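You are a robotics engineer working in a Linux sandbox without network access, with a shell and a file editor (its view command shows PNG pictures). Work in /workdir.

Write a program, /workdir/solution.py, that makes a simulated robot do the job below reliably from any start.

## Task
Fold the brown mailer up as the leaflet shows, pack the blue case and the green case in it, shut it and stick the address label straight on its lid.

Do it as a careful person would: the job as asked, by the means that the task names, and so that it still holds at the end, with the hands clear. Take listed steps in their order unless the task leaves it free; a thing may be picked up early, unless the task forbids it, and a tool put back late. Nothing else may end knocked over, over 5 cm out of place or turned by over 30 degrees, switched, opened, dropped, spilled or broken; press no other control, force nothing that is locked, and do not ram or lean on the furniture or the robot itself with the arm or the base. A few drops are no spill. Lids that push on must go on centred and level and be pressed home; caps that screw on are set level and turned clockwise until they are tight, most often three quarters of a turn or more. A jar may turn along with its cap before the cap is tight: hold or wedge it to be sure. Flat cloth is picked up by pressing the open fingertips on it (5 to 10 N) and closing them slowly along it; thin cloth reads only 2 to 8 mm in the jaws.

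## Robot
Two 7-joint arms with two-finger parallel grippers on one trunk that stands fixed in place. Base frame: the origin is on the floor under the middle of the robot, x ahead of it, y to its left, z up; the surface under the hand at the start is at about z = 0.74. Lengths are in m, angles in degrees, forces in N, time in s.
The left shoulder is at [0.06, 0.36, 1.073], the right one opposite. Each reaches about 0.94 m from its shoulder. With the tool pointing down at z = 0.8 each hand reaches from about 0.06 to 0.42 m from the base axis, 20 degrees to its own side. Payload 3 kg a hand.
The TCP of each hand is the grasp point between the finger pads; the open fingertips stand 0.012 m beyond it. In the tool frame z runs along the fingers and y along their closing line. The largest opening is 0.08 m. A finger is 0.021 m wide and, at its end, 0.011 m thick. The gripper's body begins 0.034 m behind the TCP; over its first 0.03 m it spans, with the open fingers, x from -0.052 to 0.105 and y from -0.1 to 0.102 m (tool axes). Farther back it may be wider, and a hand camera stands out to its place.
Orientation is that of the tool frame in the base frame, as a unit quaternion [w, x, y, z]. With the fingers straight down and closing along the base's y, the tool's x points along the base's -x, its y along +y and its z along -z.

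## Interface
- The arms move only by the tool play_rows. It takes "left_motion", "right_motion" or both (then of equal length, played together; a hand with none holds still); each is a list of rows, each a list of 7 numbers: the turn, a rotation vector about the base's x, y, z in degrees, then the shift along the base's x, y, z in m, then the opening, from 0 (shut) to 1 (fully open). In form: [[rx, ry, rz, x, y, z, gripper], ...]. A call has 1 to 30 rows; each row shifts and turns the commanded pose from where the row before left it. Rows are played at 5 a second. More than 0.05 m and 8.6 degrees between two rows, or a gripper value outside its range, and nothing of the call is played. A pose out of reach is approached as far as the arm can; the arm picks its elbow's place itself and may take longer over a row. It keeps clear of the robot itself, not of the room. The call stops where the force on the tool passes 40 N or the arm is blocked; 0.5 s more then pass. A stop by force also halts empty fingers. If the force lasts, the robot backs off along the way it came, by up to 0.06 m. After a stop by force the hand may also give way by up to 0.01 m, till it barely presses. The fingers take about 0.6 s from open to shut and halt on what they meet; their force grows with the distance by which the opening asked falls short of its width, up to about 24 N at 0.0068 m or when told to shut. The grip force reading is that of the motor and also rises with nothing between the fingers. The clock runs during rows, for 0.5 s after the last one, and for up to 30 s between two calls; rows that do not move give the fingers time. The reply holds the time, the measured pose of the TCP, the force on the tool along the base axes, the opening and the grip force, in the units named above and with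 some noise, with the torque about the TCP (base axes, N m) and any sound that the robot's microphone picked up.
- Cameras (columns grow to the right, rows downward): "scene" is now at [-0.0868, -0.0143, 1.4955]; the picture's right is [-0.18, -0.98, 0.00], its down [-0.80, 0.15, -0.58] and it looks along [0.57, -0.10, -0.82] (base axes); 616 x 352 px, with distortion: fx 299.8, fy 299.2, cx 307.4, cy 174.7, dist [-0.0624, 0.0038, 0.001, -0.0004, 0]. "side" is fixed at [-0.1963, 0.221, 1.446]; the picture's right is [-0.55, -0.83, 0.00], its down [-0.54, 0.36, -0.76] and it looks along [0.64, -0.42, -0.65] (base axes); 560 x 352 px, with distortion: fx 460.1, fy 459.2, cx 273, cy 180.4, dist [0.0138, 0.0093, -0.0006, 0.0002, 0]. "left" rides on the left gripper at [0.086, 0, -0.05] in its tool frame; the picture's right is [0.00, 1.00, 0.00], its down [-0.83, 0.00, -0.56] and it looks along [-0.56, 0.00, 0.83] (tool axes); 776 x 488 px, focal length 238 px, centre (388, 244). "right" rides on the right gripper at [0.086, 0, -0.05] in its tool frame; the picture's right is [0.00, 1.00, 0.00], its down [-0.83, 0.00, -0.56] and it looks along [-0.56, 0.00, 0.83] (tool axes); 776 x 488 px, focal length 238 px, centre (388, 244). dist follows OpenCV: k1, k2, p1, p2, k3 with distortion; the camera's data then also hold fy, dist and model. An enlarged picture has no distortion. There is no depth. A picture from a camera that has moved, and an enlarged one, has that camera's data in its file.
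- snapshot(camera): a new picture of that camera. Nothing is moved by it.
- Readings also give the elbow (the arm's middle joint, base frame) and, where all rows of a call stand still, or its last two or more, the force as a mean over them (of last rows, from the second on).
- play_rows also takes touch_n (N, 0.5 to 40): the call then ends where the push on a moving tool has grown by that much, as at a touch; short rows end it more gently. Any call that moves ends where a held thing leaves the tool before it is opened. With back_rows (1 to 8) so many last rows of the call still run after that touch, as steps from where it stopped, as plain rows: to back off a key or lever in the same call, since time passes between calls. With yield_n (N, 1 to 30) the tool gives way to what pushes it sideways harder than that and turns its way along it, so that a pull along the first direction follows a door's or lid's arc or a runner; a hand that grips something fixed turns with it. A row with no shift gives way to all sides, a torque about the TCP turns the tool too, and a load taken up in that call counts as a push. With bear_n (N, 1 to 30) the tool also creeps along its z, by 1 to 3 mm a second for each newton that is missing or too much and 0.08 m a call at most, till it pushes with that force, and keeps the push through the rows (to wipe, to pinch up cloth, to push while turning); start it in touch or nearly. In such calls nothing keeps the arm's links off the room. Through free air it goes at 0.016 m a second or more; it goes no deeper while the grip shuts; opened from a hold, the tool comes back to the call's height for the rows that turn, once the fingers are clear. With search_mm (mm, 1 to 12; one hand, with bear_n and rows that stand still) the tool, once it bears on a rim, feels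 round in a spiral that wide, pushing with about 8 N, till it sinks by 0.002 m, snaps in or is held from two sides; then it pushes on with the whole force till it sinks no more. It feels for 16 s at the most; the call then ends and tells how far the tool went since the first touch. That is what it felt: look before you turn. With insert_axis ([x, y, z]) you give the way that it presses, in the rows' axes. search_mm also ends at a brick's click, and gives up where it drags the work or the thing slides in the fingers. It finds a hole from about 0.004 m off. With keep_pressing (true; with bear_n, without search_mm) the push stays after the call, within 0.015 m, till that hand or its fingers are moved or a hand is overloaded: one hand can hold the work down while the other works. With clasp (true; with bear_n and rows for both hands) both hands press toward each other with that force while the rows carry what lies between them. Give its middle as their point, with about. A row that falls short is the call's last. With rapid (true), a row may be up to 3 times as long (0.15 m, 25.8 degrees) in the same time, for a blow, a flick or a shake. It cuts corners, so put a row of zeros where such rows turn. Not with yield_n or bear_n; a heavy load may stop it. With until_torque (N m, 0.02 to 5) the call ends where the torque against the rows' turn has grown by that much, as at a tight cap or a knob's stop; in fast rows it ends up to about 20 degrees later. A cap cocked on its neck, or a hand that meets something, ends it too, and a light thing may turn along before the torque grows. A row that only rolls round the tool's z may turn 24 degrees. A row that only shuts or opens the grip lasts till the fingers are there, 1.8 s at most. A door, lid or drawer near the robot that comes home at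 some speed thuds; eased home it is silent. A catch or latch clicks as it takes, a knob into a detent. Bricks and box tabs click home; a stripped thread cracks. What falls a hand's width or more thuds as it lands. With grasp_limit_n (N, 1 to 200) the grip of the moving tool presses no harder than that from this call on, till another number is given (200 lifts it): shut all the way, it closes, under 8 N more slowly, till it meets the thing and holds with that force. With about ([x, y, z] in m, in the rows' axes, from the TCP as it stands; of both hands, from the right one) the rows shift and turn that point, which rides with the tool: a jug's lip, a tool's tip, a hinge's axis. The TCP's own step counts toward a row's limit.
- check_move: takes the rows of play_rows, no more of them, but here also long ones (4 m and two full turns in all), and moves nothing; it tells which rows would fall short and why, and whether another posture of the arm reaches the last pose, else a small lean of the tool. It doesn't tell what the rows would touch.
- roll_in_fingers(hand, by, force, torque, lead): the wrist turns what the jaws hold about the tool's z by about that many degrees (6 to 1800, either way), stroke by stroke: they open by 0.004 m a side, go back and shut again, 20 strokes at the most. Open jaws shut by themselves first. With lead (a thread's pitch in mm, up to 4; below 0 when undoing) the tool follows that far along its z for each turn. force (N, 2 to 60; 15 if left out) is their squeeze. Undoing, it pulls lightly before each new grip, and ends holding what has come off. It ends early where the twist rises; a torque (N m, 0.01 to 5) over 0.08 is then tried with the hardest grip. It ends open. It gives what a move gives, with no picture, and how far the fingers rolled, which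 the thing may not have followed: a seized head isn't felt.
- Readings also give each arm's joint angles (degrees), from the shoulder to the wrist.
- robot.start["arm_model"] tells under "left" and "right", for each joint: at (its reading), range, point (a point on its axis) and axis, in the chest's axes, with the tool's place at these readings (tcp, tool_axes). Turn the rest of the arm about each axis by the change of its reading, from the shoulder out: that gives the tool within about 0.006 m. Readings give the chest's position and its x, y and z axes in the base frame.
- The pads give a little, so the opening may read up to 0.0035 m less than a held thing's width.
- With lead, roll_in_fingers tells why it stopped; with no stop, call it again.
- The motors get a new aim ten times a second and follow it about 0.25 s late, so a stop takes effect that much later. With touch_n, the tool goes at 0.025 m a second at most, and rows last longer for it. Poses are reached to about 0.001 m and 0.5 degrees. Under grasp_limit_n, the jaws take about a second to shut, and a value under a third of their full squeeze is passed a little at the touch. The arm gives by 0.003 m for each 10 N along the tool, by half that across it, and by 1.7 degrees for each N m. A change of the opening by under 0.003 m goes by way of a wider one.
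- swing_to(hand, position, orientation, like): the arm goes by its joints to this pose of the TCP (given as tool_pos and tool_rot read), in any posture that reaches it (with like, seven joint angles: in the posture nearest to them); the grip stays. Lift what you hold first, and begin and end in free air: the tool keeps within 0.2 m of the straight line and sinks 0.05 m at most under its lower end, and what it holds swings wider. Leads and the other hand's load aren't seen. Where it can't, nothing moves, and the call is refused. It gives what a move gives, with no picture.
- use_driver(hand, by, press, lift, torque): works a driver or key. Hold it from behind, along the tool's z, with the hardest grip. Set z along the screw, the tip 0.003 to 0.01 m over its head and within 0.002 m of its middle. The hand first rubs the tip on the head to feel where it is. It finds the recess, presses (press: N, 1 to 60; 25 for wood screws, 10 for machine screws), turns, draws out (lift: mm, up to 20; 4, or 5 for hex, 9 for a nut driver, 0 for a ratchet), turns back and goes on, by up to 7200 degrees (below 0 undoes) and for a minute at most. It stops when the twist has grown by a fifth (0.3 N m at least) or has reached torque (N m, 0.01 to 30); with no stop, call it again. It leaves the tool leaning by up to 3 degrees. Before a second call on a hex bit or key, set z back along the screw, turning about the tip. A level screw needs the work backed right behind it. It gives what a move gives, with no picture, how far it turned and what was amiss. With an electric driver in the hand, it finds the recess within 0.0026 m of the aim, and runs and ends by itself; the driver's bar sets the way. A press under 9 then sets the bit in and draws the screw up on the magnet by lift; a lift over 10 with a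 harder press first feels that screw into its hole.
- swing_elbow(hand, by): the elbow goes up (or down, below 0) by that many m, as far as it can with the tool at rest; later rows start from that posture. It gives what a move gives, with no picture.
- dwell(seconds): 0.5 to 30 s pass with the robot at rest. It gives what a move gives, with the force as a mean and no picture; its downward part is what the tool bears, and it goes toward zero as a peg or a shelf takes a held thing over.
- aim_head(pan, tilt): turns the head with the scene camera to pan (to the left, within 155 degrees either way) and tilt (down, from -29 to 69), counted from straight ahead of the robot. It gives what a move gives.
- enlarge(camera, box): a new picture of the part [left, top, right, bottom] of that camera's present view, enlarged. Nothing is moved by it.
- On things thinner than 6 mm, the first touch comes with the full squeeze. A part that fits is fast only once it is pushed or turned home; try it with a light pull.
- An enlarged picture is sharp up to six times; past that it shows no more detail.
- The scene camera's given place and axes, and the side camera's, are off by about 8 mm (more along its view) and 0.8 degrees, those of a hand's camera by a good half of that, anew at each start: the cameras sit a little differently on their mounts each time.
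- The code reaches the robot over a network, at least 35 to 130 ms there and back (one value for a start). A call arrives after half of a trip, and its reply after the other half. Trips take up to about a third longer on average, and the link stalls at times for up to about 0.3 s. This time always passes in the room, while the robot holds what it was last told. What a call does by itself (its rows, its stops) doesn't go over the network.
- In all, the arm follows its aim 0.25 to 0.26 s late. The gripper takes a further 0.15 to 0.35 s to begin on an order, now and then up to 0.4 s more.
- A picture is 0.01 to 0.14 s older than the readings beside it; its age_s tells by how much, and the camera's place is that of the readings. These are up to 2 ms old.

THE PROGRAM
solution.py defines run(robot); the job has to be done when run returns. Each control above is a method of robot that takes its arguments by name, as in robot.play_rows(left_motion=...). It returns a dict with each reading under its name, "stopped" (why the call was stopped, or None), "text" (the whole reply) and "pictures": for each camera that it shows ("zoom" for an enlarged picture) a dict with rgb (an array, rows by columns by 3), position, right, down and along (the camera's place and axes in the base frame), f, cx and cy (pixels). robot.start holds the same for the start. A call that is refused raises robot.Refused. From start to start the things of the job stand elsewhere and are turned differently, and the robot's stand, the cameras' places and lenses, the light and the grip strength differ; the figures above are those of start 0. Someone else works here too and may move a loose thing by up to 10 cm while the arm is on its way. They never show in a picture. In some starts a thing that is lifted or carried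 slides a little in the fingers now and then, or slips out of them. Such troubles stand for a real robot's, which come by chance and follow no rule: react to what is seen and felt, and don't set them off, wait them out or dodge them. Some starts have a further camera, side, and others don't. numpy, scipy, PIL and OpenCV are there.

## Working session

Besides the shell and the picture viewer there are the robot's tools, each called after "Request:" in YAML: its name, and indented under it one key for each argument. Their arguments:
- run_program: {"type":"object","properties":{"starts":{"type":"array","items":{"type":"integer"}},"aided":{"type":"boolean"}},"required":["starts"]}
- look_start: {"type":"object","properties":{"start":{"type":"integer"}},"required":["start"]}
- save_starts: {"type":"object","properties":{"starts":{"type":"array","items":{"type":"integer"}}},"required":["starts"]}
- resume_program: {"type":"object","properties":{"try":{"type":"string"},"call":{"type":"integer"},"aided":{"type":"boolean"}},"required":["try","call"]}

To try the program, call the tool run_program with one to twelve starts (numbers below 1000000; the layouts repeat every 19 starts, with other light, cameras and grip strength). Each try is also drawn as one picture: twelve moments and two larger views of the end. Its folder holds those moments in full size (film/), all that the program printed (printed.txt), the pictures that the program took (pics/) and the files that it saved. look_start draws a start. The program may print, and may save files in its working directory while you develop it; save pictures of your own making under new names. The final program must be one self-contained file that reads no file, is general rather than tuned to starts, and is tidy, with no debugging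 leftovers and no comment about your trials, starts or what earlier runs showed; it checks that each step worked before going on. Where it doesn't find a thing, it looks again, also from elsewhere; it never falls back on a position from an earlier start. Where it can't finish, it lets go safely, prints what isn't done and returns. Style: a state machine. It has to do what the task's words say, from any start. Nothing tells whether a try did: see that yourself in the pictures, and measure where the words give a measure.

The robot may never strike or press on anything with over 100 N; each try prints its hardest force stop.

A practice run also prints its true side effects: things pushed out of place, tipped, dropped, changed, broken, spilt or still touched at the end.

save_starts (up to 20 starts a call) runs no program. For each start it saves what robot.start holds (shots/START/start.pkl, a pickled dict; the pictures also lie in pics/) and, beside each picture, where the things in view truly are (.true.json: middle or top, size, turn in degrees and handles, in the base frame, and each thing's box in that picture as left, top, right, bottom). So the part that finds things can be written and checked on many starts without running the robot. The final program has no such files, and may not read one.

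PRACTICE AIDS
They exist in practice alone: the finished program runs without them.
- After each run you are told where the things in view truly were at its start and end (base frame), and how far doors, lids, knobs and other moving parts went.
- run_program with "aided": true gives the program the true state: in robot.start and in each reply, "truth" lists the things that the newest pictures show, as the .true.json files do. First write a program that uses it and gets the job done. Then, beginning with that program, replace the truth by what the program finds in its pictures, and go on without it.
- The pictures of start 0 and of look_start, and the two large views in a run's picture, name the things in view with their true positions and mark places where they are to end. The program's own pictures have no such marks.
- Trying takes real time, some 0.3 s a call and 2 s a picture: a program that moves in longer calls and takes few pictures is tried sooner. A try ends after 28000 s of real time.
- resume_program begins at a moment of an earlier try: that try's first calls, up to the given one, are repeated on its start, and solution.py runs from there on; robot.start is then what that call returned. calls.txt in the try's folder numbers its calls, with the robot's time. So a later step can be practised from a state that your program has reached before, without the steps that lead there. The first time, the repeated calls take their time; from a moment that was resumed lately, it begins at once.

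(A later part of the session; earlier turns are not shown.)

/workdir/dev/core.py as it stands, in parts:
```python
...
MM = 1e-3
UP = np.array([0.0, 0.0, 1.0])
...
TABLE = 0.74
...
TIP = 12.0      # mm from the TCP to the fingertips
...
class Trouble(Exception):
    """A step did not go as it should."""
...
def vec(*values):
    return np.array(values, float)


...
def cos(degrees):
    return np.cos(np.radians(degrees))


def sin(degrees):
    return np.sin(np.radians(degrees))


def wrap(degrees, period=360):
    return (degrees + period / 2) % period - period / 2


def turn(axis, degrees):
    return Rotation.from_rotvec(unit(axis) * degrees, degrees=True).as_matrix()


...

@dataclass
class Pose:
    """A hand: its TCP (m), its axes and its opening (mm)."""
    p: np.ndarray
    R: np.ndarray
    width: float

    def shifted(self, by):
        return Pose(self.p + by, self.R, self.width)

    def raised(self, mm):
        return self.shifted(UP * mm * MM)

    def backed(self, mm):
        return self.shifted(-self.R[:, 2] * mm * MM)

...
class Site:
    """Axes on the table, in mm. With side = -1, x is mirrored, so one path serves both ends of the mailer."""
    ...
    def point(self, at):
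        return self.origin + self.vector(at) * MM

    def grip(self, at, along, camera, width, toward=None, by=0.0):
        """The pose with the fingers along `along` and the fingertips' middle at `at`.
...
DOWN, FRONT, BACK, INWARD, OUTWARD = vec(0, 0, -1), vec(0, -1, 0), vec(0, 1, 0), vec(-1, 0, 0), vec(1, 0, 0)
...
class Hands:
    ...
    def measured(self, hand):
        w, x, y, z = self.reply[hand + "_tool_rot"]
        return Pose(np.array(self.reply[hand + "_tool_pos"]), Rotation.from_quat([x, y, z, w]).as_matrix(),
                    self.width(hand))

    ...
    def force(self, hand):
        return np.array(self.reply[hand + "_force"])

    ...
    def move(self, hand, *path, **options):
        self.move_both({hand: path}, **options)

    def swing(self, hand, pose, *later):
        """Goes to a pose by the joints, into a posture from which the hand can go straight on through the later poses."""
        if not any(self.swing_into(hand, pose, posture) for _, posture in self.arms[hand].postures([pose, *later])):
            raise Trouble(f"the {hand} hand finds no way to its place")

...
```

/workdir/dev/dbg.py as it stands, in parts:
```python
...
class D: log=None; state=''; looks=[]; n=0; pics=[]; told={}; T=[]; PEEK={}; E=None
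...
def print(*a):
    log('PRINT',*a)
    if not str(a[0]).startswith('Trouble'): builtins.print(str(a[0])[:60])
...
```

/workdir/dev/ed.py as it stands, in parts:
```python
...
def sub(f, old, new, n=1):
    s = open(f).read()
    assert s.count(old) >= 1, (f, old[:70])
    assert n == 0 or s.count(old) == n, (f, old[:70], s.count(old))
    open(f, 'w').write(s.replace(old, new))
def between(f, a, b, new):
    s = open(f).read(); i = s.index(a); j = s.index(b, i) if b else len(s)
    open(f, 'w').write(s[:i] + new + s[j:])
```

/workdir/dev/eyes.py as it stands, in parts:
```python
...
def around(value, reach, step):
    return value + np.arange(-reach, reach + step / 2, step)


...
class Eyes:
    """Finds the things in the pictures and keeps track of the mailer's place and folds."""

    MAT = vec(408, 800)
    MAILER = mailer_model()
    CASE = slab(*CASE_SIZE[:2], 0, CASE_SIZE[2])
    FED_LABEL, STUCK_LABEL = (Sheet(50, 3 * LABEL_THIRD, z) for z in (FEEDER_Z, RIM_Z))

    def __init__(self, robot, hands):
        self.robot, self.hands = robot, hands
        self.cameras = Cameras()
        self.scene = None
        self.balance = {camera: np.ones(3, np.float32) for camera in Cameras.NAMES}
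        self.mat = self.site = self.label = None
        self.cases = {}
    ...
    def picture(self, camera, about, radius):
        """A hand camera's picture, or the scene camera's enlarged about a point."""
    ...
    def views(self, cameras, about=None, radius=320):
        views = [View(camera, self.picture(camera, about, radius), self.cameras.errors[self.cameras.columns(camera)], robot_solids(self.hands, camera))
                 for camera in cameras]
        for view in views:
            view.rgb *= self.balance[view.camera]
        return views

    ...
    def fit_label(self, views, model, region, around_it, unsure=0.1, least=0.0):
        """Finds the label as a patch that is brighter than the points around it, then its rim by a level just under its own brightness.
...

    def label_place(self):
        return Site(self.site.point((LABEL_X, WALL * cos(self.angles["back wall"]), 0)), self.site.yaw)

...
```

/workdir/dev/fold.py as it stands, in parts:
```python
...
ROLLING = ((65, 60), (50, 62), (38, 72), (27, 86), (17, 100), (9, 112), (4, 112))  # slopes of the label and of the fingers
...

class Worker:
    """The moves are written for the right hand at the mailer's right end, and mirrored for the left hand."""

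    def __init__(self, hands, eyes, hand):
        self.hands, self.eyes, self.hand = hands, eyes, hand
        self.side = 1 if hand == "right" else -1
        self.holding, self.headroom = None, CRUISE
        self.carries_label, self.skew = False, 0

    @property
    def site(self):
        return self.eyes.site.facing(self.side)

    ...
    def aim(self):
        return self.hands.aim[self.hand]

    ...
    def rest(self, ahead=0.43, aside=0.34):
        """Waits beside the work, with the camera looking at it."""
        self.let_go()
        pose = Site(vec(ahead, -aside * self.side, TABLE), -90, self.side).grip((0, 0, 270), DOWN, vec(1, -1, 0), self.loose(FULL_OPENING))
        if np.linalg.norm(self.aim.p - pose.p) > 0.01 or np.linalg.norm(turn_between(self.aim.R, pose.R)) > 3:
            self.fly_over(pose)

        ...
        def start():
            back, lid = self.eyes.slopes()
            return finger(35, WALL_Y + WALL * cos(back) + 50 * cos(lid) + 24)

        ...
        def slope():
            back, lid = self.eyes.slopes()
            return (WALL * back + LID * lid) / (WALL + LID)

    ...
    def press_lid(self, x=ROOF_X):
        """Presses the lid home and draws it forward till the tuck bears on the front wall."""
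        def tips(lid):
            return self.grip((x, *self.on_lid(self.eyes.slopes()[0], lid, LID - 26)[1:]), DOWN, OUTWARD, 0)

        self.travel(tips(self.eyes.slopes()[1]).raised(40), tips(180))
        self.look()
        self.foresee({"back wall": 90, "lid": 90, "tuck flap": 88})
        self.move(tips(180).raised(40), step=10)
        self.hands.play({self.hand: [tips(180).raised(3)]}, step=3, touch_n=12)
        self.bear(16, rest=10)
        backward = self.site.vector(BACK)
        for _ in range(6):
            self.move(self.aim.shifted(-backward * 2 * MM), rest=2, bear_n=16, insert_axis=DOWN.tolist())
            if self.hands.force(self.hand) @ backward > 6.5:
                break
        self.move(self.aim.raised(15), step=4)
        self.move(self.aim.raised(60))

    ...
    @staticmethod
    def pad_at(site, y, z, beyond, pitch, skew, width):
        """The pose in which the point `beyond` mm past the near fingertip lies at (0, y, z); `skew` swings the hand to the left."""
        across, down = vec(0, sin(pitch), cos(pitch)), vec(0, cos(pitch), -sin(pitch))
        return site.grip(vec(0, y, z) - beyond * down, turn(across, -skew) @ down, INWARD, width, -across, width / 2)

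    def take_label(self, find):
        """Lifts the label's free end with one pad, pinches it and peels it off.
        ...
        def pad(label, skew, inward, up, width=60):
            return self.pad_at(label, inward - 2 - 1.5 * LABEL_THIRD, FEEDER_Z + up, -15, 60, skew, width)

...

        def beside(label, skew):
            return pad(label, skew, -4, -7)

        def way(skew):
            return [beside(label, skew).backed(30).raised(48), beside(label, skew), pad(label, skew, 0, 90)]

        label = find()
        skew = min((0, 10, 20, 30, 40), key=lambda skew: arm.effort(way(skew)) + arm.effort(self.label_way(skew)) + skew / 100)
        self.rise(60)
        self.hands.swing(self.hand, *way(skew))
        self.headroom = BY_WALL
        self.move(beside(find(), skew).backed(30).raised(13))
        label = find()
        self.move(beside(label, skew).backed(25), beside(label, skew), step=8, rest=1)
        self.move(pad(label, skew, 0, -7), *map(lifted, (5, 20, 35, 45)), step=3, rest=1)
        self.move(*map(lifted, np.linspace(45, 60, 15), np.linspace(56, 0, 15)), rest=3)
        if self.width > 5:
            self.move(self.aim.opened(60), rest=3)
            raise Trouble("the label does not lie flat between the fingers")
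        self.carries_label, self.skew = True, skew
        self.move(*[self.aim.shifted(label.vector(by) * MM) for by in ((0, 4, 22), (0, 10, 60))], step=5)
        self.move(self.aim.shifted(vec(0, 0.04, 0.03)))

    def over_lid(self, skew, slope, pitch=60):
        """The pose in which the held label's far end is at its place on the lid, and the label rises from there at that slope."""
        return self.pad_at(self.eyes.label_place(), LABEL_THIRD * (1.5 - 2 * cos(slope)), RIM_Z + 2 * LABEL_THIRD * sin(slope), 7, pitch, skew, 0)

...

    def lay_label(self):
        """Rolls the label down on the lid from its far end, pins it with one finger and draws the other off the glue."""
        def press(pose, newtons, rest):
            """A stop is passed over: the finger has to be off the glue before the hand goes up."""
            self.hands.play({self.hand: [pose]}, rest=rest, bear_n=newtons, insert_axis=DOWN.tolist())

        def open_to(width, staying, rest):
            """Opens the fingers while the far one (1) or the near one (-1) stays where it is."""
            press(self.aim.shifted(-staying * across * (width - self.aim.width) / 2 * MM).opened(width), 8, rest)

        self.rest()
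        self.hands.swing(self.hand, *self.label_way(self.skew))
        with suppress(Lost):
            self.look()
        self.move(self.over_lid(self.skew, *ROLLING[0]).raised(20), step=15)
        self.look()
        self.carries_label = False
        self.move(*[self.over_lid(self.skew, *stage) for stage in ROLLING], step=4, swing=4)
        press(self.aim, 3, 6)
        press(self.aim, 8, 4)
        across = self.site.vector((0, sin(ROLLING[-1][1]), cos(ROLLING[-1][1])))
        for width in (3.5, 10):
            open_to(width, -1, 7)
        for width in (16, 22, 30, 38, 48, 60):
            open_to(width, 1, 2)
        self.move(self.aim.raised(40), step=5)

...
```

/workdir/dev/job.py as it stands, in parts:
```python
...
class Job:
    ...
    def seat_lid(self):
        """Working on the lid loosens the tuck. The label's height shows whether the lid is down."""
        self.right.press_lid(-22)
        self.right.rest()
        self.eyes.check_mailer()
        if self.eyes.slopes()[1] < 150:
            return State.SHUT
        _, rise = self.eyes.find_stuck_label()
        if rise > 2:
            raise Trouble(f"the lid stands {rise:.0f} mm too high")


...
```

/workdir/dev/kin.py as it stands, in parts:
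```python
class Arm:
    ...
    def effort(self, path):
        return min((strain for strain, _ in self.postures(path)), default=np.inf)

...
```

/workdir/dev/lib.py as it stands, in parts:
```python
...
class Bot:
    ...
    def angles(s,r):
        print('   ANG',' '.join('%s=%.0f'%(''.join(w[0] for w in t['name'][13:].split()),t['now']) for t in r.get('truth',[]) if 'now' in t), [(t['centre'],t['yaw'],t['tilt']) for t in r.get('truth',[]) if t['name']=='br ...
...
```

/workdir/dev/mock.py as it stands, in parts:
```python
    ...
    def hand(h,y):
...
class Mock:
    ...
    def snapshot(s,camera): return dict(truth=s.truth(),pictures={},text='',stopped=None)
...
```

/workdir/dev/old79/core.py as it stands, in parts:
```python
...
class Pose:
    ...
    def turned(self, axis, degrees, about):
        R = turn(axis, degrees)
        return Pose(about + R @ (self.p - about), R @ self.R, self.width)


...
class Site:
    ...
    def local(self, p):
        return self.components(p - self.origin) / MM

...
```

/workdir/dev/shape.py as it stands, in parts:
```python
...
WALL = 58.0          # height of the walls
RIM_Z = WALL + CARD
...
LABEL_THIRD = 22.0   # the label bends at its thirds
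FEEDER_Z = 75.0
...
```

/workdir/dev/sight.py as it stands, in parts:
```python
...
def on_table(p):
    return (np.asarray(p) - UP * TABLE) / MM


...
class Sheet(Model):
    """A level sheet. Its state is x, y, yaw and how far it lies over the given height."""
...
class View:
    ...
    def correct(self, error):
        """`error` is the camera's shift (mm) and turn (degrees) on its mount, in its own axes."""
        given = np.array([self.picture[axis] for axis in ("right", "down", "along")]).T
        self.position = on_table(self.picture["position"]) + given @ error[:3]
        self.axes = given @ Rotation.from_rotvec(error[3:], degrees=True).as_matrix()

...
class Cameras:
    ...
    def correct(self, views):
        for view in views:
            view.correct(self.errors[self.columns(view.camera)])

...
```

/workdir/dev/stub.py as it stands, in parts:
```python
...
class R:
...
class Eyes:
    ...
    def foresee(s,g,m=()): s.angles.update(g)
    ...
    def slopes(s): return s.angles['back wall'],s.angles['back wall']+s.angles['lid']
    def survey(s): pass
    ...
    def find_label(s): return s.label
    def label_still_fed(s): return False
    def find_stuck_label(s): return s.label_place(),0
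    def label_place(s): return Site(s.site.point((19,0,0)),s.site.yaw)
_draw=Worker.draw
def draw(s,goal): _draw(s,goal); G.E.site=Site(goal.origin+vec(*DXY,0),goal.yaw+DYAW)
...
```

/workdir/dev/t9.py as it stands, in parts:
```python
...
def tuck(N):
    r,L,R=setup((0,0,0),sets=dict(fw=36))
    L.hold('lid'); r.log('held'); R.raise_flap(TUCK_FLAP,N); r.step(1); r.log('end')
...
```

View /tmp/m.png

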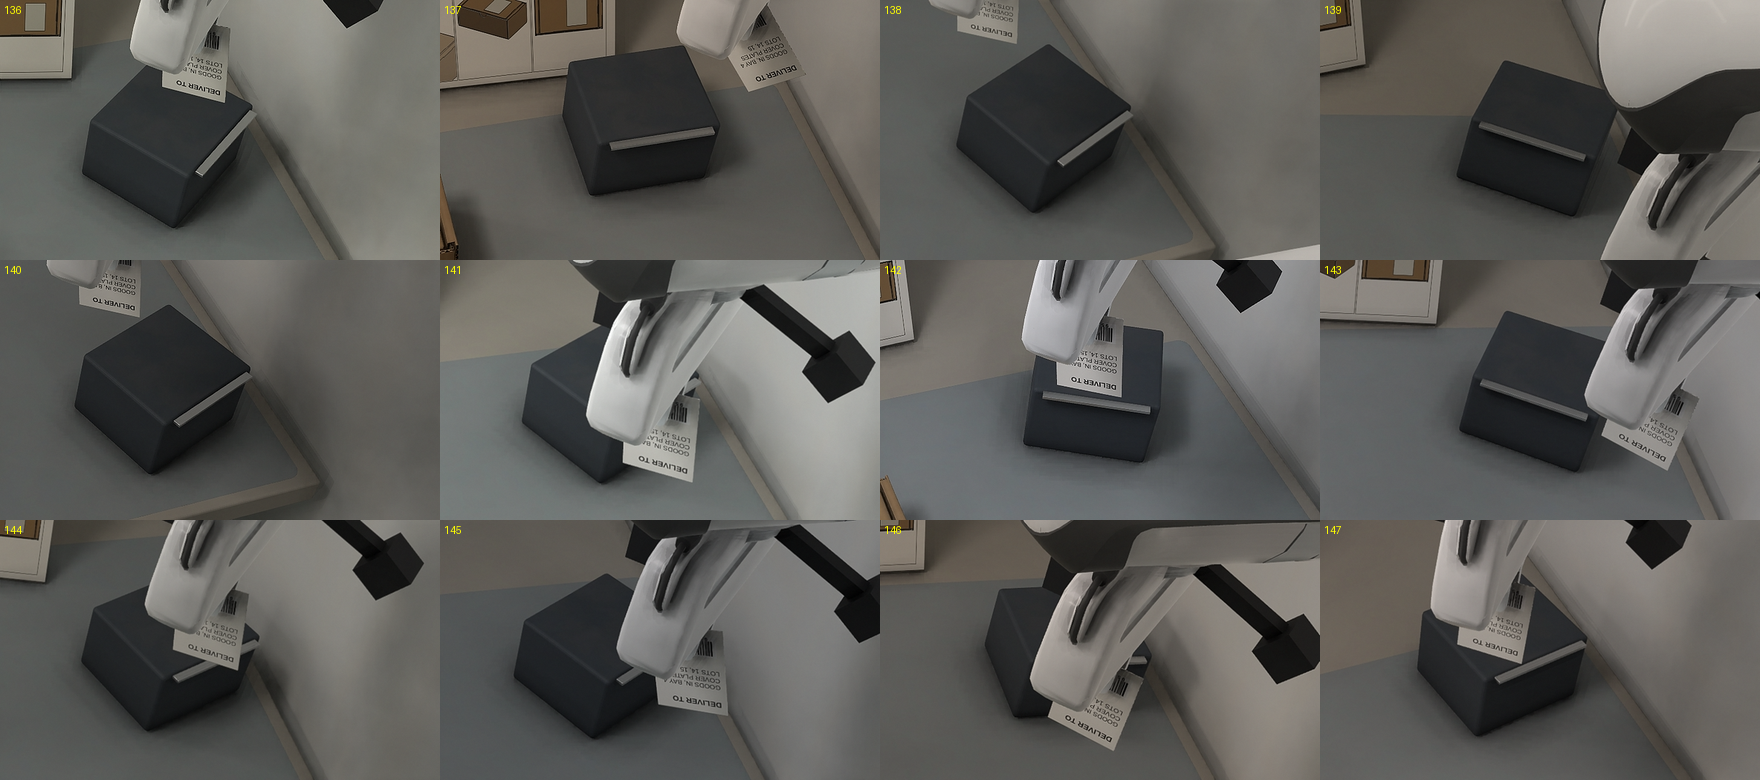

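```bash
cd /workdir/dev && mkdir -p old82 && cp core.py kin.py shape.py sight.py eyes.py fold.py job.py dbg.py old82/ && cat > /tmp/e.py <<'E'
from ed import *
# lid
sub('fold.py','''        self.foresee({"back wall": 90, "lid": 90, "tuck flap": 88})
        self.move(tips(180).raised(40), step=10)''','''        slid_back = WALL * cos(self.eyes.slopes()[0])
        self.foresee({"back wall": 90, "lid": 90, "tuck flap": 88}, {"back wall": 82})
        self.move(tips(180).raised(40), step=10)''')
sub('fold.py','''        for _ in range(6):
            self.move(self.aim.shifted(-backward * 2 * MM), rest=2, bear_n=16, insert_axis=DOWN.tolist())
            if self.hands.force(self.hand) @ backward > 6.5:
                break''','''        for drawn in range(2, 13, 2):
            self.move(self.aim.shifted(-backward * 2 * MM), rest=2, bear_n=16, insert_axis=DOWN.tolist())
            if drawn > slid_back + 4 and self.hands.force(self.hand) @ backward > 6.5:
                break''')
sub('job.py','''        """Working on the lid loosens the tuck. The label's height shows whether the lid is down."""''','''        """Working on the lid slides it back and loosens the tuck. The back wall and the label's height show whether it is home again."""''')
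sub('job.py','''        _, rise = self.eyes.find_stuck_label()
        if rise > 2:
            raise Trouble(f"the lid stands {rise:.0f} mm too high")''','''        _, rise = self.eyes.find_stuck_label()
        if rise > 1 or self.eyes.angles["back wall"] < 88.5:
            raise Trouble("the lid stands ajar")''')
# label
sub('fold.py','''class Worker:
    """The moves''','''@dataclass
class Grasp:
    """How the fingers hold the label: their angle to it, and how far their tips are off its middle line and short of its first bend."""
    skew: float
    aside: float = 0.0
    short: float = 7.0


class Worker:
    """The moves''')
sub('fold.py','self.carries_label, self.skew = False, 0','self.carries_label, self.grasp = False, None')
sub('fold.py','''    def pad_at(site, y, z, beyond, pitch, skew, width):
        """The pose in which the point `beyond` mm past the near fingertip lies at (0, y, z); `skew` swings the hand to the left."""
        across, down = vec(0, sin(pitch), cos(pitch)), vec(0, cos(pitch), -sin(pitch))
        return site.grip(vec(0, y, z) - beyond * down,''','''    def pad_at(site, at, beyond, pitch, skew, width):
        """The pose in which the point `beyond` mm past the near fingertip lies at `at`; `skew` swings the hand to the left."""
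        across, down = vec(0, sin(pitch), cos(pitch)), vec(0, cos(pitch), -sin(pitch))
        return site.grip(at - beyond * down,''')
sub('fold.py','self.pad_at(label, inward - 2 - 1.5 * LABEL_THIRD, FEEDER_Z + up, -15,','self.pad_at(label, (0, inward - 2 - 1.5 * LABEL_THIRD, FEEDER_Z + up), -15,')
sub('fold.py','arm.effort(self.label_way(skew))','arm.effort(self.label_way(Grasp(skew)))')
sub('fold.py','self.carries_label, self.skew = True, skew','self.carries_label, self.grasp = True, Grasp(skew)')
between('fold.py','    def over_lid(','    def lay_label(','''    def over_lid(self, grasp, slope, pitch):
        """The pose in which the held label's far end is at its place on the lid, and the label rises from there at that slope."""
        bend = grasp.aside, LABEL_THIRD * (1.5 - 2 * cos(slope)), RIM_Z + 2 * LABEL_THIRD * sin(slope)
        return self.pad_at(self.eyes.label_place(), bend, grasp.short, pitch, grasp.skew, 0)

    def label_way(self, grasp):
        """It begins where the head's camera sees the held label against the lid."""
        shown = self.pad_at(self.eyes.label_place(), (-15, -65, 175), grasp.short, 113, grasp.skew, 0)
        first, last = (self.over_lid(grasp, *ROLLING[end]) for end in (0, -1))
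        return [shown, first.raised(20), first, last, last.raised(170)]

    def check_grasp(self):
        """Goes by the picture if that shows that the label has slid in the fingers."""
        held = self.eyes.find_held_label(self.hands.measured(self.hand), self.grasp.skew)
        x, y, _ = turn(UP, -held.yaw) @ on_table(held.origin)
        if abs(held.yaw - self.grasp.skew) > 2 or np.hypot(x + self.grasp.aside, y - LABEL_THIRD / 2 - self.grasp.short) > 7:
            self.grasp = Grasp(held.yaw, -x, y - LABEL_THIRD / 2)

''')
sub('fold.py','''        self.hands.swing(self.hand, *self.label_way(self.skew))
        with suppress(Lost):
            self.look()
        self.move(self.over_lid(self.skew, *ROLLING[0]).raised(20), step=15)''','''        self.hands.swing(self.hand, *self.label_way(self.grasp))
        for look in (self.look, self.check_grasp):
            with suppress(Lost):
                look()
        self.move(self.over_lid(self.grasp, *ROLLING[0]).raised(20), step=15)''')
sub('fold.py','self.over_lid(self.skew, *stage)','self.over_lid(self.grasp, *stage)')
sub('eyes.py','''    def label_place(self):''','''    def find_held_label(self, hand, yaw):
        """The label's site between the pads: from the fingertips, with y along the fingers. `yaw` is how it is expected to be turned."""
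        tips, axes = hand.backed(-TIP).p, hand.R[:, [0, 2, 1]] * [-1, 1, 1]
        view, = self.views(["scene"], on_table(tips), 110)
        view.picture = view.picture | {axis: view.picture[axis] @ axes for axis in ("right", "down", "along")}
        view.picture["position"] = (view.picture["position"] - tips) @ axes + UP * TABLE
        self.cameras.correct([view])
        region = around(0, 33, 3), around(18, 15, 3), around(yaw, 25, 5)
        return self.fit_label([view], self.HELD_LABEL, region, self.HELD_LABEL.surround, unsure=1.5, least=0.28)[0]

    def label_place(self):''')
sub('eyes.py','FED_LABEL, STUCK_LABEL = (Sheet(50, 3 * LABEL_THIRD, z) for z in (FEEDER_Z, RIM_Z))','FED_LABEL, HELD_LABEL, STUCK_LABEL = (Sheet(50, 3 * LABEL_THIRD, z) for z in (FEEDER_Z, 0, RIM_Z))')
sub('stub.py','    def label_still_fed(s): return False','    def label_still_fed(s): return False\n    def find_held_label(s,h,y): return Site(vec(-.018*sin(y),.018*cos(y),TABLE),y)\ndef on_table(p): return (np.asarray(p) - UP * TABLE) / MM\nclass Eyes(Eyes):')
E
PYTHONPATH=. python /tmp/e.py; cat ed.py; sed -n '/def over_lid/,/def press_label/p' fold.py; tail -22 dbg.py
cat > e55.py <<'E'
def tweak(job):
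    job.attempt=1; job.survey(); E=job.eyes; R=job.right; H=job.hands
    g=job.bench.ends['left']; E.site=Site(g.origin+vec(.012,0,0),-88); E.angles['back wall']=90
    k=int(abs(job.robot.start['left_tool_pos'][0])*1e4); bx=(-9,0,9)[k%3]; by=(-6,0,6)[k//3%3]
    def find():
        L=E.find_label(); return Site(Site(L.point((bx,-33,0)),L.yaw+by).point((0,33,0)),L.yaw+by)
    def true():
        T=[t for t in job.robot.snapshot(camera='right')['truth'] if t['name']=='address label']; return T[0]
    R.take_label(find); R.rest(); H.swing('right',*R.label_way(R.grasp)); g0=R.grasp
    try:
        held=E.find_held_label(H.measured('right'),g0.skew); x,y,_=turn(UP,-held.yaw)@on_table(held.origin); out='skew %.1f aside %.1f short %.1f'%(held.yaw-g0.skew,-x,y-11); R.check_grasp()
    except Lost: out='LOST'
    t=true(); m=H.measured('right'); c=(vec(*t['centre'])-m.backed(-TIP).p)@(m.R[:,[0,2,1]]*[-1,1,1])*1000
    c=turn(UP,-R.grasp.skew)@c
    builtins.print('bx%d by%d sk%d %s m%.2f true aside %.1f short %.1f n%.1f'%(bx,by,g0.skew,out,D.fits[-1],-c[0],c[1]-11,c[2]))
    R.move(R.over_lid(R.grasp,*ROLLING[0]).raised(20),step=15); t=true(); P=E.label_place()
    builtins.print('  over lid',P.local(vec(*t['centre'])),wrap(t['yaw']-P.yaw,180),t['tilt'])
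    return False
E
./mk.sh e55.py
```

```text
import re
def sub(f, old, new, n=1):
    s = open(f).read()
    assert s.count(old) >= 1, (f, old[:70])
    assert n == 0 or s.count(old) == n, (f, old[:70], s.count(old))
    open(f, 'w').write(s.replace(old, new))
def between(f, a, b, new):
    s = open(f).read(); i = s.index(a); j = s.index(b, i) if b else len(s)
    open(f, 'w').write(s[:i] + new + s[j:])
    def over_lid(self, grasp, slope, pitch):
        """The pose in which the held label's far end is at its place on the lid, and the label rises from there at that slope."""
        bend = grasp.aside, LABEL_THIRD * (1.5 - 2 * cos(slope)), RIM_Z + 2 * LABEL_THIRD * sin(slope)
        return self.pad_at(self.eyes.label_place(), bend, grasp.short, pitch, grasp.skew, 0)

    def label_way(self, grasp):
        """It begins where the head's camera sees the held label against the lid."""
        shown = self.pad_at(self.eyes.label_place(), (-15, -65, 175), grasp.short, 113, grasp.skew, 0)
        first, last = (self.over_lid(grasp, *ROLLING[end]) for end in (0, -1))
        return [shown, first.raised(20), first, last, last.raised(170)]

    def check_grasp(self):
        """Goes by the picture if that shows that the label has slid in the fingers."""
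        held = self.eyes.find_held_label(self.hands.measured(self.hand), self.grasp.skew)
        x, y, _ = turn(UP, -held.yaw) @ on_table(held.origin)
        if abs(held.yaw - self.grasp.skew) > 2 or np.hypot(x + self.grasp.aside, y - LABEL_THIRD / 2 - self.grasp.short) > 7:
            self.grasp = Grasp(held.yaw, -x, y - LABEL_THIRD / 2)

    def lay_label(self):
        """Rolls the label down on the lid from its far end, pins it with one finger and draws the other off the glue."""
        def press(pose, newtons, rest):
            """A stop is passed over: the finger has to be off the glue before the hand goes up."""
            self.hands.play({self.hand: [pose]}, rest=rest, bear_n=newtons, insert_axis=DOWN.tolist())

        def open_to(width, staying, rest):
            """Opens the fingers while the far one (1) or the near one (-1) stays where it is."""
            press(self.aim.shifted(-staying * across * (width - self.aim.width) / 2 * MM).opened(width), 8, rest)

        self.rest()
        self.hands.swing(self.hand, *self.label_way(self.grasp))
        for look in (self.look, self.check_grasp):
            with suppress(Lost):
                look()
        self.move(self.over_lid(self.grasp, *ROLLING[0]).raised(20), step=15)
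        self.look()
        self.carries_label = False
        self.move(*[self.over_lid(self.grasp, *stage) for stage in ROLLING], step=4, swing=4)
        press(self.aim, 3, 6)
        press(self.aim, 8, 4)
        across = self.site.vector((0, sin(ROLLING[-1][1]), cos(ROLLING[-1][1])))
        for width in (3.5, 10):
            open_to(width, -1, 7)
        for width in (16, 22, 30, 38, 48, 60):
            open_to(width, 1, 2)
        self.move(self.aim.raised(40), step=5)

    def press_label(self, label):
for _n in('survey','check_mailer','find_case','find_label','find_stuck_label','share_in_box'): watch(_n)
_fit=Cameras.fit
def fit(*a,**k): r=_fit(*a,**k); D.fits.append(r.matched); return r
Cameras.fit=fit
def run(robot):
    if 'arm_model' not in robot.start: robot.start['arm_model']=MODEL
    job=Job(Spy(robot)); D.E=job.eyes; D.model=robot.start['arm_model']
    def told(state,f):
        def g():
            D.state=state.name; log('=====',state.name,'call',D.n); D.err=''
            try: return f()
            finally:
                A=job.eyes.angles; S=job.eyes.site; new={k:v for k,v in A.items() if abs(v-D.told.get(k,0))>4}; D.told.update(new)
                log('PRINT %s t%.0f #%d'%(state.name,job.hands.reply['clock'],D.n),'@%.0f %.0f %.0f'%(*S.origin[:2]*1000,S.yaw) if S else '',' '.join('%s=%.0f'%(short(k),v) for k,v in new.items()),'TRUE'+D.err if D.err else '')
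                pickle.dump(dict(looks=D.looks,model=D.model),open('looks.pkl','wb'))
        return g
    job.steps={k:told(k,f) for k,f in job.steps.items()}
    first=tweak(job)
    try:
        if first is not False: job.run(*[first] if first else [])
    except Exception: log('PRINT CRASH',traceback.format_exc()); raise
def tweak(job): pass
```

Request:
run_program:
  starts: [0,1,2,3,4,5,6,7,9,14,15,17]
  aided: true

```text
start 0: the program ran to its end; ended at 58 s after 30 calls; force stops 0; side effects: order label is still touched; picture: runs/083_start0/film.png
truly, at the start (base frame, m): brown mailer middle [0.468, -0.281, 0.742], turned 6.0 degrees; case middle [0.357, 0.013, 0.748], turned -111.0 degrees; brown mailer inside top [0.467, -0.277, 0.743], turned 6.0 degrees; case middle [0.529, 0.172, 0.748], turned -144.0 degrees; address label middle [0.456, -0.49, 0.815], turned -77.0 degrees; label feeder middle [0.505, -0.479, 0.777], turned -77.0 degrees; brown mailer left front ear middle [0.377, -0.365, 0.742], turned to -0.0 degrees (shut 90.0, open 0.0); brown mailer front wall middle [0.476, -0.355, 0.742], turned to -0.0 degrees (shut 90.0, open 0.0); brown mailer tuck flap middle [0.443, -0.066, 0.742], turned to 0.0 degrees (shut 90.0, open 0.0); brown mailer left outer wall middle [0.356, -0.294, 0.742], turned to -0.0 degrees (shut 90.0, open 0.0); brown mailer lid middle [0.451, -0.135, 0.742], turned to -0.0 degrees (shut 90.0, open 0.0); brown mailer right lid wing middle [0.543, -0.125, 0.742], turned to -0.0 degrees (shut 90.0, open 0.0); brown mailer left wall top middle [0.324, -0.297, 0.742], turned to -0.0 degrees (shut 90.0, open 0.0); brown mailer left inner wall middle [0.292, -0.301, 0.742], turned to -0.0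 degrees (shut 90.0, open 0.0); brown mailer right front ear middle [0.575, -0.342, 0.742], turned to -0.0 degrees (shut 90.0, open 0.0); brown mailer left back ear middle [0.361, -0.22, 0.742], turned to 0.0 degrees (shut 90.0, open 0.0)
truly, at the end (base frame, m): brown mailer middle [0.468, -0.281, 0.742], turned 6.0 degrees; case middle [0.357, 0.013, 0.748], turned -111.0 degrees; brown mailer inside top [0.467, -0.277, 0.743], turned 6.0 degrees; case middle [0.529, 0.172, 0.748], turned -144.0 degrees; address label middle [0.503, -0.105, 0.85], turned -90.0 degrees; brown mailer lid middle [0.451, -0.135, 0.742], turned to -0.0 degrees (shut 90.0, open 0.0); brown mailer right lid wing middle [0.543, -0.125, 0.742], turned to -0.0 degrees (shut 90.0, open 0.0); brown mailer tuck flap middle [0.443, -0.066, 0.742], turned to 0.0 degrees (shut 90.0, open 0.0); brown mailer back wall middle [0.459, -0.207, 0.742], turned to -0.1 degrees (shut 90.0, open 0.0); brown mailer right back ear middle [0.558, -0.198, 0.742], turned to -0.0 degrees (shut 90.0, open 0.0); brown mailer left lid wing middle [0.359, -0.145, 0.742], turned to -0.0 degrees (shut 90.0, open 0.0); brown mailer left back ear middle [0.361, -0.22, 0.742], turned to 0.0 degrees (shut 90.0, open 0.0); brown mailer right outer wall middle [0.579, -0.269, 0.742], turned to -0.0 degrees (shut 90.0, open 0.0); guide pin middle [0.39, 0.315, 0.792], turned -90.0 degrees; brown mailer right wall top middle [0.612, -0.265, 0.742], turned to -0.0 degrees (shut 90.0, open 0.0); guide pin middle [0.34, 0.315, 0.792], turned -90.0 degrees
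truly, parts that move: brown mailer left front ear turns from 90 (shut) to 0 (open) degrees: -0 at the start, -0 to -0 on the way, -0 at the end; brown mailer front wall turns from 90 (shut) to 0 (open) degrees: -0 at the start, -0 to -0 on the way, -0 at the end; brown mailer tuck flap turns from 90 (shut) to 0 (open) degrees: 0 at the start, 0 to 0 on the way, 0 at the end; brown mailer left outer wall turns from 90 (shut) to 0 (open) degrees: -0 at the start, -0 to -0 on the way, -0 at the end; brown mailer lid turns from 90 (shut) to 0 (open) degrees: -0 at the start, -0 to -0 on the way, -0 at the end; brown mailer right lid wing turns from 90 (shut) to 0 (open) degrees: -0 at the start, -0 to -0 on the way, -0 at the end; brown mailer left wall top turns from 90 (shut) to 0 (open) degrees: -0 at the start, -0 to -0 on the way, -0 at the end; brown mailer left inner wall turns from 90 (shut) to 0 (open) degrees: -0 at the start, -0 to -0 on the way, -0 at the end
bx9 by6 sk10 LOST m0.74 true aside 6.9 short 7.7 n-0.4
  over lid [ -5.3  20.5 110. ] -2.0 61

start 1: the program ran to its end; ended at 56 s after 29 calls; force stops 0; side effects: order label is still touched; picture: runs/083_start1/film.png
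truly, at the start (base frame, m): brown mailer middle [0.569, -0.164, 0.742], turned 41.0 degrees; case middle [0.456, 0.173, 0.748], turned 89.0 degrees; brown mailer inside top [0.567, -0.161, 0.743], turned 41.0 degrees; case middle [0.718, 0.19, 0.748], turned 48.0 degrees; address label middle [0.675, -0.398, 0.815], turned -103.0 degrees; brown mailer left front ear middle [0.541, -0.284, 0.742], turned to -0.0 degrees (shut 90.0, open 0.0); brown mailer right lid wing middle [0.543, 0.008, 0.742], turned to -0.0 degrees (shut 90.0, open 0.0); brown mailer left wall top middle [0.459, -0.259, 0.742], turned to -0.0 degrees (shut 90.0, open 0.0); label feeder middle [0.724, -0.409, 0.777], turned -103.0 degrees; brown mailer left inner wall middle [0.436, -0.279, 0.742], turned to -0.0 degrees (shut 90.0, open 0.0); brown mailer left outer wall middle [0.484, -0.238, 0.742], turned to -0.0 degrees (shut 90.0, open 0.0); brown mailer tuck flap middle [0.428, 0.0, 0.742], turned to 0.0 degrees (shut 90.0, open 0.0); brown mailer front wall middle [0.618, -0.22, 0.742], turned to -0.0 degrees (shut 90.0, open 0.0); guide pin middle [0.49, 0.365, 0.792], turned -90.0 degrees; guide pin middle [0.54, 0.365, 0.792], turned -90.0 degrees; brown mailer lid middle [0.473, -0.053, 0.742], turned to -0.0 degrees (shut 90.0, open 0.0)
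truly, at the end (base frame, m): brown mailer middle [0.569, -0.164, 0.742], turned 41.0 degrees; case middle [0.456, 0.173, 0.748], turned 89.0 degrees; brown mailer inside top [0.567, -0.161, 0.743], turned 41.0 degrees; case middle [0.718, 0.19, 0.748], turned 48.0 degrees; address label middle [0.519, -0.065, 0.847], turned -89.0 degrees; brown mailer lid middle [0.473, -0.053, 0.742], turned to -0.0 degrees (shut 90.0, open 0.0); brown mailer back wall middle [0.52, -0.108, 0.742], turned to -0.1 degrees (shut 90.0, open 0.0); brown mailer right lid wing middle [0.543, 0.008, 0.742], turned to -0.0 degrees (shut 90.0, open 0.0); brown mailer right back ear middle [0.597, -0.044, 0.742], turned to -0.0 degrees (shut 90.0, open 0.0); brown mailer tuck flap middle [0.428, 0.0, 0.742], turned to 0.0 degrees (shut 90.0, open 0.0); brown mailer left lid wing middle [0.403, -0.113, 0.742], turned to -0.0 degrees (shut 90.0, open 0.0); brown mailer left back ear middle [0.446, -0.174, 0.742], turned to 0.0 degrees (shut 90.0, open 0.0); brown mailer right outer wall middle [0.654, -0.091, 0.742], turned to -0.0 degrees (shut 90.0, open 0.0); brown mailer left outer wall middle [0.484, -0.238, 0.742], turned to -0.0 degrees (shut 90.0, open 0.0); brown mailer right wall top middle [0.679, -0.07, 0.742], turned to -0.0 degrees (shut 90.0, open 0.0); brown mailer front wall middle [0.618, -0.22, 0.742], turned to -0.0 degrees (shut 90.0, open 0.0)
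truly, parts that move: brown mailer left front ear turns from 90 (shut) to 0 (open) degrees: -0 at the start, -0 to -0 on the way, -0 at the end; brown mailer right lid wing turns from 90 (shut) to 0 (open) degrees: -0 at the start, -0 to -0 on the way, -0 at the end; brown mailer left wall top turns from 90 (shut) to 0 (open) degrees: -0 at the start, -0 to -0 on the way, -0 at the end; brown mailer left inner wall turns from 90 (shut) to 0 (open) degrees: -0 at the start, -0 to -0 on the way, -0 at the end; brown mailer left outer wall turns from 90 (shut) to 0 (open) degrees: -0 at the start, -0 to -0 on the way, -0 at the end; brown mailer tuck flap turns from 90 (shut) to 0 (open) degrees: 0 at the start, 0 to 0 on the way, 0 at the end; brown mailer front wall turns from 90 (shut) to 0 (open) degrees: -0 at the start, -0 to -0 on the way, -0 at the end; brown mailer lid turns from 90 (shut) to 0 (open) degrees: -0 at the start, -0 to -0 on the way, -0 at the end
bx0 by-6 sk0 skew 3.7 aside -1.1 short 2.2 m0.76 true aside 0.1 short 6.6 n0.5
  over lid [ -1.2  22.4 107. ] -1.0 62

start 2: the program ran to its end; ended at 58 s after 33 calls; force stops 0; side effects: order label is still touched; picture: runs/083_start2/film.png
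truly, at the start (base frame, m): brown mailer middle [0.56, -0.1, 0.742], turned -161.0 degrees; case middle [0.498, 0.273, 0.748], turned 46.0 degrees; brown mailer inside top [0.562, -0.104, 0.743], turned -161.0 degrees; case middle [0.46, 0.135, 0.748], turned 155.0 degrees; address label middle [0.571, -0.422, 0.815], turned -104.0 degrees; guide pin middle [0.49, 0.365, 0.792], turned -90.0 degrees; small black plate middle [0.605, 0.375, 0.76], turned -90.0 degrees; guide pin middle [0.44, 0.365, 0.792], turned -90.0 degrees; brown mailer lid middle [0.608, -0.239, 0.742], turned to -0.0 degrees (shut 90.0, open 0.0); brown mailer tuck flap middle [0.631, -0.305, 0.742], turned to 0.0 degrees (shut 90.0, open 0.0); label feeder middle [0.619, -0.434, 0.777], turned -104.0 degrees; ribbed rest middle [0.605, 0.415, 0.748], turned -90.0 degrees; brown mailer right lid wing middle [0.52, -0.269, 0.742], turned to -0.0 degrees (shut 90.0, open 0.0); pin block middle [0.465, 0.365, 0.752], turned -90.0 degrees; brown mailer back wall middle [0.585, -0.17, 0.742], turned to -0.1 degrees (shut 90.0, open 0.0); brown mailer left lid wing middle [0.696, -0.209, 0.742], turned to -0.0 degrees (shut 90.0, open 0.0)
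truly, at the end (base frame, m): brown mailer middle [0.56, -0.1, 0.742], turned -161.0 degrees; case middle [0.498, 0.273, 0.748], turned 46.0 degrees; brown mailer inside top [0.562, -0.104, 0.743], turned -161.0 degrees; case middle [0.46, 0.135, 0.748], turned 155.0 degrees; address label middle [0.501, -0.064, 0.855], turned -88.0 degrees; brown mailer right front ear middle [0.442, -0.063, 0.742], turned to -0.0 degrees (shut 90.0, open 0.0); brown mailer front wall middle [0.536, -0.03, 0.742], turned to -0.0 degrees (shut 90.0, open 0.0); brown mailer right outer wall middle [0.454, -0.136, 0.742], turned to -0.0 degrees (shut 90.0, open 0.0); brown mailer right wall top middle [0.423, -0.147, 0.742], turned to -0.0 degrees (shut 90.0, open 0.0); brown mailer right inner wall middle [0.393, -0.157, 0.742], turned to -0.0 degrees (shut 90.0, open 0.0); brown mailer right back ear middle [0.49, -0.201, 0.742], turned to -0.0 degrees (shut 90.0, open 0.0); brown mailer back wall middle [0.585, -0.17, 0.742], turned to -0.1 degrees (shut 90.0, open 0.0); brown mailer left front ear middle [0.631, 0.001, 0.742], turned to -0.0 degrees (shut 90.0, open 0.0); guide pin middle [0.44, 0.365, 0.792], turned -90.0 degrees; brown mailer left outer wall middle [0.667, -0.063, 0.742], turned to -0.0 degrees (shut 90.0, open 0.0); guide pin middle [0.49, 0.365, 0.792], turned -90.0 degrees
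truly, parts that move: brown mailer lid turns from 90 (shut) to 0 (open) degrees: -0 at the start, -0 to -0 on the way, -0 at the end; brown mailer tuck flap turns from 90 (shut) to 0 (open) degrees: 0 at the start, 0 to 0 on the way, 0 at the end; brown mailer right lid wing turns from 90 (shut) to 0 (open) degrees: -0 at the start, -0 to -0 on the way, -0 at the end; brown mailer back wall turns from 90 (shut) to 0 (open) degrees: -0.1 at the start, -0.1 to -0.1 on the way, -0.1 at the end; brown mailer left lid wing turns from 90 (shut) to 0 (open) degrees: -0 at the start, -0 to -0 on the way, -0 at the end; brown mailer right back ear turns from 90 (shut) to 0 (open) degrees: -0 at the start, -0 to -0 on the way, -0 at the end; brown mailer right inner wall turns from 90 (shut) to 0 (open) degrees: -0 at the start, -0 to -0 on the way, -0 at the end; brown mailer right outer wall turns from 90 (shut) to 0 (open) degrees: -0 at the start, -0 to -0 on the way, -0 at the end
bx0 by0 sk0 skew 0.1 aside -0.7 short 14.8 m0.76 true aside 1.8 short 11.0 n-0.4
  over lid [ -2.3  18.4 115. ] 0.0 61

start 3: the program ran to its end; ended at 54 s after 28 calls; force stops 0; side effects: order label is still touched; picture: runs/083_start3/film.png
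truly, at the start (base frame, m): brown mailer middle [0.594, -0.087, 0.742], turned 84.0 degrees; case middle [0.479, 0.205, 0.748], turned 64.0 degrees; brown mailer inside top [0.59, -0.087, 0.743], turned 84.0 degrees; case middle [0.621, 0.231, 0.748], turned -119.0 degrees; address label middle [0.498, -0.437, 0.815], turned -54.0 degrees; label feeder middle [0.538, -0.407, 0.777], turned -54.0 degrees; brown mailer left inner wall middle [0.576, -0.263, 0.742], turned to -0.0 degrees (shut 90.0, open 0.0); brown mailer left wall top middle [0.579, -0.232, 0.742], turned to -0.0 degrees (shut 90.0, open 0.0); brown mailer left outer wall middle [0.583, -0.199, 0.742], turned to -0.0 degrees (shut 90.0, open 0.0); brown mailer left back ear middle [0.511, -0.179, 0.742], turned to 0.0 degrees (shut 90.0, open 0.0); brown mailer left lid wing middle [0.438, -0.165, 0.742], turned to -0.0 degrees (shut 90.0, open 0.0); small black plate middle [0.555, 0.375, 0.76], turned -90.0 degrees; brown mailer right inner wall middle [0.612, 0.088, 0.742], turned to -0.0 degrees (shut 90.0, open 0.0); guide pin middle [0.44, 0.365, 0.792], turned -90.0 degrees; brown mailer left front ear middle [0.657, -0.194, 0.742], turned to -0.0 degrees (shut 90.0, open 0.0); brown mailer right wall top middle [0.609, 0.057, 0.742], turned to -0.0 degrees (shut 90.0, open 0.0)
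truly, at the end (base frame, m): brown mailer middle [0.594, -0.087, 0.742], turned 84.0 degrees; case middle [0.479, 0.205, 0.748], turned 64.0 degrees; brown mailer inside top [0.59, -0.087, 0.743], turned 84.0 degrees; case middle [0.621, 0.231, 0.748], turned -119.0 degrees; address label middle [0.502, -0.072, 0.851], turned -88.0 degrees; brown mailer back wall middle [0.52, -0.08, 0.742], turned to -0.1 degrees (shut 90.0, open 0.0); brown mailer lid middle [0.447, -0.073, 0.742], turned to -0.0 degrees (shut 90.0, open 0.0); brown mailer right lid wing middle [0.457, 0.02, 0.742], turned to -0.0 degrees (shut 90.0, open 0.0); brown mailer right back ear middle [0.531, 0.019, 0.742], turned to -0.0 degrees (shut 90.0, open 0.0); brown mailer tuck flap middle [0.378, -0.066, 0.742], turned to 0.0 degrees (shut 90.0, open 0.0); brown mailer left lid wing middle [0.438, -0.165, 0.742], turned to -0.0 degrees (shut 90.0, open 0.0); brown mailer left back ear middle [0.511, -0.179, 0.742], turned to 0.0 degrees (shut 90.0, open 0.0); brown mailer right outer wall middle [0.605, 0.025, 0.742], turned to -0.0 degrees (shut 90.0, open 0.0); brown mailer left outer wall middle [0.583, -0.199, 0.742], turned to -0.0 degrees (shut 90.0, open 0.0); brown mailer right wall top middle [0.609, 0.057, 0.742], turned to -0.0 degrees (shut 90.0, open 0.0); brown mailer front wall middle [0.668, -0.095, 0.742], turned to -0.0 degrees (shut 90.0, open 0.0)
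truly, parts that move: brown mailer left inner wall turns from 90 (shut) to 0 (open) degrees: -0 at the start, -0 to -0 on the way, -0 at the end; brown mailer left wall top turns from 90 (shut) to 0 (open) degrees: -0 at the start, -0 to -0 on the way, -0 at the end; brown mailer left outer wall turns from 90 (shut) to 0 (open) degrees: -0 at the start, -0 to -0 on the way, -0 at the end; brown mailer left back ear turns from 90 (shut) to 0 (open) degrees: 0 at the start, 0 to 0 on the way, 0 at the end; brown mailer left lid wing turns from 90 (shut) to 0 (open) degrees: -0 at the start, -0 to -0 on the way, -0 at the end; brown mailer right inner wall turns from 90 (shut) to 0 (open) degrees: -0 at the start, -0 to -0 on the way, -0 at the end; brown mailer left front ear turns from 90 (shut) to 0 (open) degrees: -0 at the start, -0 to -0 on the way, -0 at the end; brown mailer right wall top turns from 90 (shut) to 0 (open) degrees: -0 at the start, -0 to -0 on the way, -0 at the end
bx-9 by0 sk10 LOST m0.63 true aside -9.8 short 6.7 n1.3
  over lid [  9.7  19.  111. ] 0.0 62

start 4: the program ran to its end; ended at 59 s after 29 calls; force stops 0; side effects: order label is still touched; picture: runs/083_start4/film.png
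truly, at the start (base frame, m): brown mailer middle [0.342, -0.054, 0.741], turned -113.0 degrees; case middle [0.504, 0.095, 0.748], turned 81.0 degrees; brown mailer inside top [0.346, -0.055, 0.743], turned -113.0 degrees; case middle [0.417, 0.22, 0.748], turned -35.0 degrees; address label middle [0.513, -0.339, 0.815], turned -90.0 degrees; label feeder middle [0.563, -0.339, 0.777], turned -90.0 degrees; leaflet middle [0.777, -0.147, 0.873], turned -93.0 degrees; brown mailer right lid wing middle [0.442, -0.196, 0.741], turned to 0.0 degrees (shut 90.0, open 0.0); brown mailer tuck flap middle [0.542, -0.137, 0.741], turned to -0.0 degrees (shut 90.0, open 0.0); brown mailer left inner wall middle [0.41, 0.109, 0.741], turned to -0.0 degrees (shut 90.0, open 0.0); brown mailer left wall top middle [0.398, 0.08, 0.741], turned to -0.0 degrees (shut 90.0, open 0.0); brown mailer left back ear middle [0.448, 0.01, 0.741], turned to 0.0 degrees (shut 90.0, open 0.0); brown mailer left lid wing middle [0.514, -0.025, 0.741], turned to 0.0 degrees (shut 90.0, open 0.0); brown mailer left outer wall middle [0.386, 0.05, 0.741], turned to -0.0 degrees (shut 90.0, open 0.0); brown mailer lid middle [0.478, -0.111, 0.741], turned to -0.0 degrees (shut 90.0, open 0.0); brown mailer right back ear middle [0.371, -0.174, 0.741], turned to 0.0 degrees (shut 90.0, open 0.0)
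truly, at the end (base frame, m): brown mailer middle [0.342, -0.054, 0.741], turned -113.0 degrees; case middle [0.504, 0.095, 0.748], turned 81.0 degrees; brown mailer inside top [0.346, -0.055, 0.743], turned -113.0 degrees; case middle [0.417, 0.22, 0.748], turned -35.0 degrees; address label middle [0.5, -0.064, 0.852], turned -88.0 degrees; brown mailer lid middle [0.478, -0.111, 0.741], turned to -0.0 degrees (shut 90.0, open 0.0); brown mailer left lid wing middle [0.514, -0.025, 0.741], turned to 0.0 degrees (shut 90.0, open 0.0); brown mailer back wall middle [0.411, -0.083, 0.741], turned to -0.0 degrees (shut 90.0, open 0.0); brown mailer tuck flap middle [0.542, -0.137, 0.741], turned to -0.0 degrees (shut 90.0, open 0.0); brown mailer left back ear middle [0.448, 0.01, 0.741], turned to 0.0 degrees (shut 90.0, open 0.0); brown mailer right lid wing middle [0.442, -0.196, 0.741], turned to 0.0 degrees (shut 90.0, open 0.0); brown mailer right back ear middle [0.371, -0.174, 0.741], turned to 0.0 degrees (shut 90.0, open 0.0); brown mailer left outer wall middle [0.386, 0.05, 0.741], turned to -0.0 degrees (shut 90.0, open 0.0); brown mailer left wall top middle [0.398, 0.08, 0.741], turned to -0.0 degrees (shut 90.0, open 0.0); brown mailer left inner wall middle [0.41, 0.109, 0.741], turned to -0.0 degrees (shut 90.0, open 0.0); brown mailer right outer wall middle [0.299, -0.158, 0.741], turned to -0.0 degrees (shut 90.0, open 0.0)
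truly, parts that move: brown mailer right lid wing turns from 90 (shut) to 0 (open) degrees: 0 at the start, 0 to 0 on the way, 0 at the end; brown mailer tuck flap turns from 90 (shut) to 0 (open) degrees: -0 at the start, -0 to -0 on the way, -0 at the end; brown mailer left inner wall turns from 90 (shut) to 0 (open) degrees: -0 at the start, -0 to -0 on the way, -0 at the end; brown mailer left wall top turns from 90 (shut) to 0 (open) degrees: -0 at the start, -0 to -0 on the way, -0 at the end; brown mailer left back ear turns from 90 (shut) to 0 (open) degrees: 0 at the start, 0 to 0 on the way, 0 at the end; brown mailer left lid wing turns from 90 (shut) to 0 (open) degrees: 0 at the start, 0 to 0 on the way, 0 at the end; brown mailer left outer wall turns from 90 (shut) to 0 (open) degrees: -0 at the start, -0 to -0 on the way, -0 at the end; brown mailer lid turns from 90 (shut) to 0 (open) degrees: -0 at the start, -0 to -0 on the way, -0 at the end
bx9 by0 sk10 skew 0.6 aside 10.8 short 10.4 m0.80 true aside 8.6 short 8.0 n-0.7
  over lid [  0.6  17.3 112. ] 0.0 62

start 5: the program crashed; ended at 27 s after 13 calls; force stops 0; side effects: none; picture: runs/083_start5/film.png
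truly, at the start (base frame, m): brown mailer middle [0.398, -0.176, 0.741], turned -92.0 degrees; case middle [0.599, 0.186, 0.748], turned -107.0 degrees; brown mailer inside top [0.402, -0.176, 0.743], turned -92.0 degrees; case middle [0.582, 0.045, 0.748], turned 56.0 degrees; address label middle [0.416, -0.479, 0.815], turned -68.0 degrees; label feeder middle [0.463, -0.461, 0.777], turned -68.0 degrees; brown mailer right inner wall middle [0.392, -0.352, 0.741], turned to -0.0 degrees (shut 90.0, open 0.0); brown mailer right wall top middle [0.393, -0.321, 0.741], turned to -0.0 degrees (shut 90.0, open 0.0); brown mailer right outer wall middle [0.395, -0.288, 0.741], turned to -0.0 degrees (shut 90.0, open 0.0); brown mailer right back ear middle [0.468, -0.278, 0.741], turned to 0.0 degrees (shut 90.0, open 0.0); brown mailer right front ear middle [0.322, -0.273, 0.741], turned to -0.0 degrees (shut 90.0, open 0.0); brown mailer left lid wing middle [0.548, -0.088, 0.741], turned to 0.0 degrees (shut 90.0, open 0.0); brown mailer right lid wing middle [0.542, -0.274, 0.741], turned to 0.0 degrees (shut 90.0, open 0.0); brown mailer left back ear middle [0.474, -0.079, 0.741], turned to 0.0 degrees (shut 90.0, open 0.0); brown mailer tuck flap middle [0.615, -0.183, 0.741], turned to -0.0 degrees (shut 90.0, open 0.0); brown mailer back wall middle [0.473, -0.178, 0.741], turned to -0.0 degrees (shut 90.0, open 0.0)
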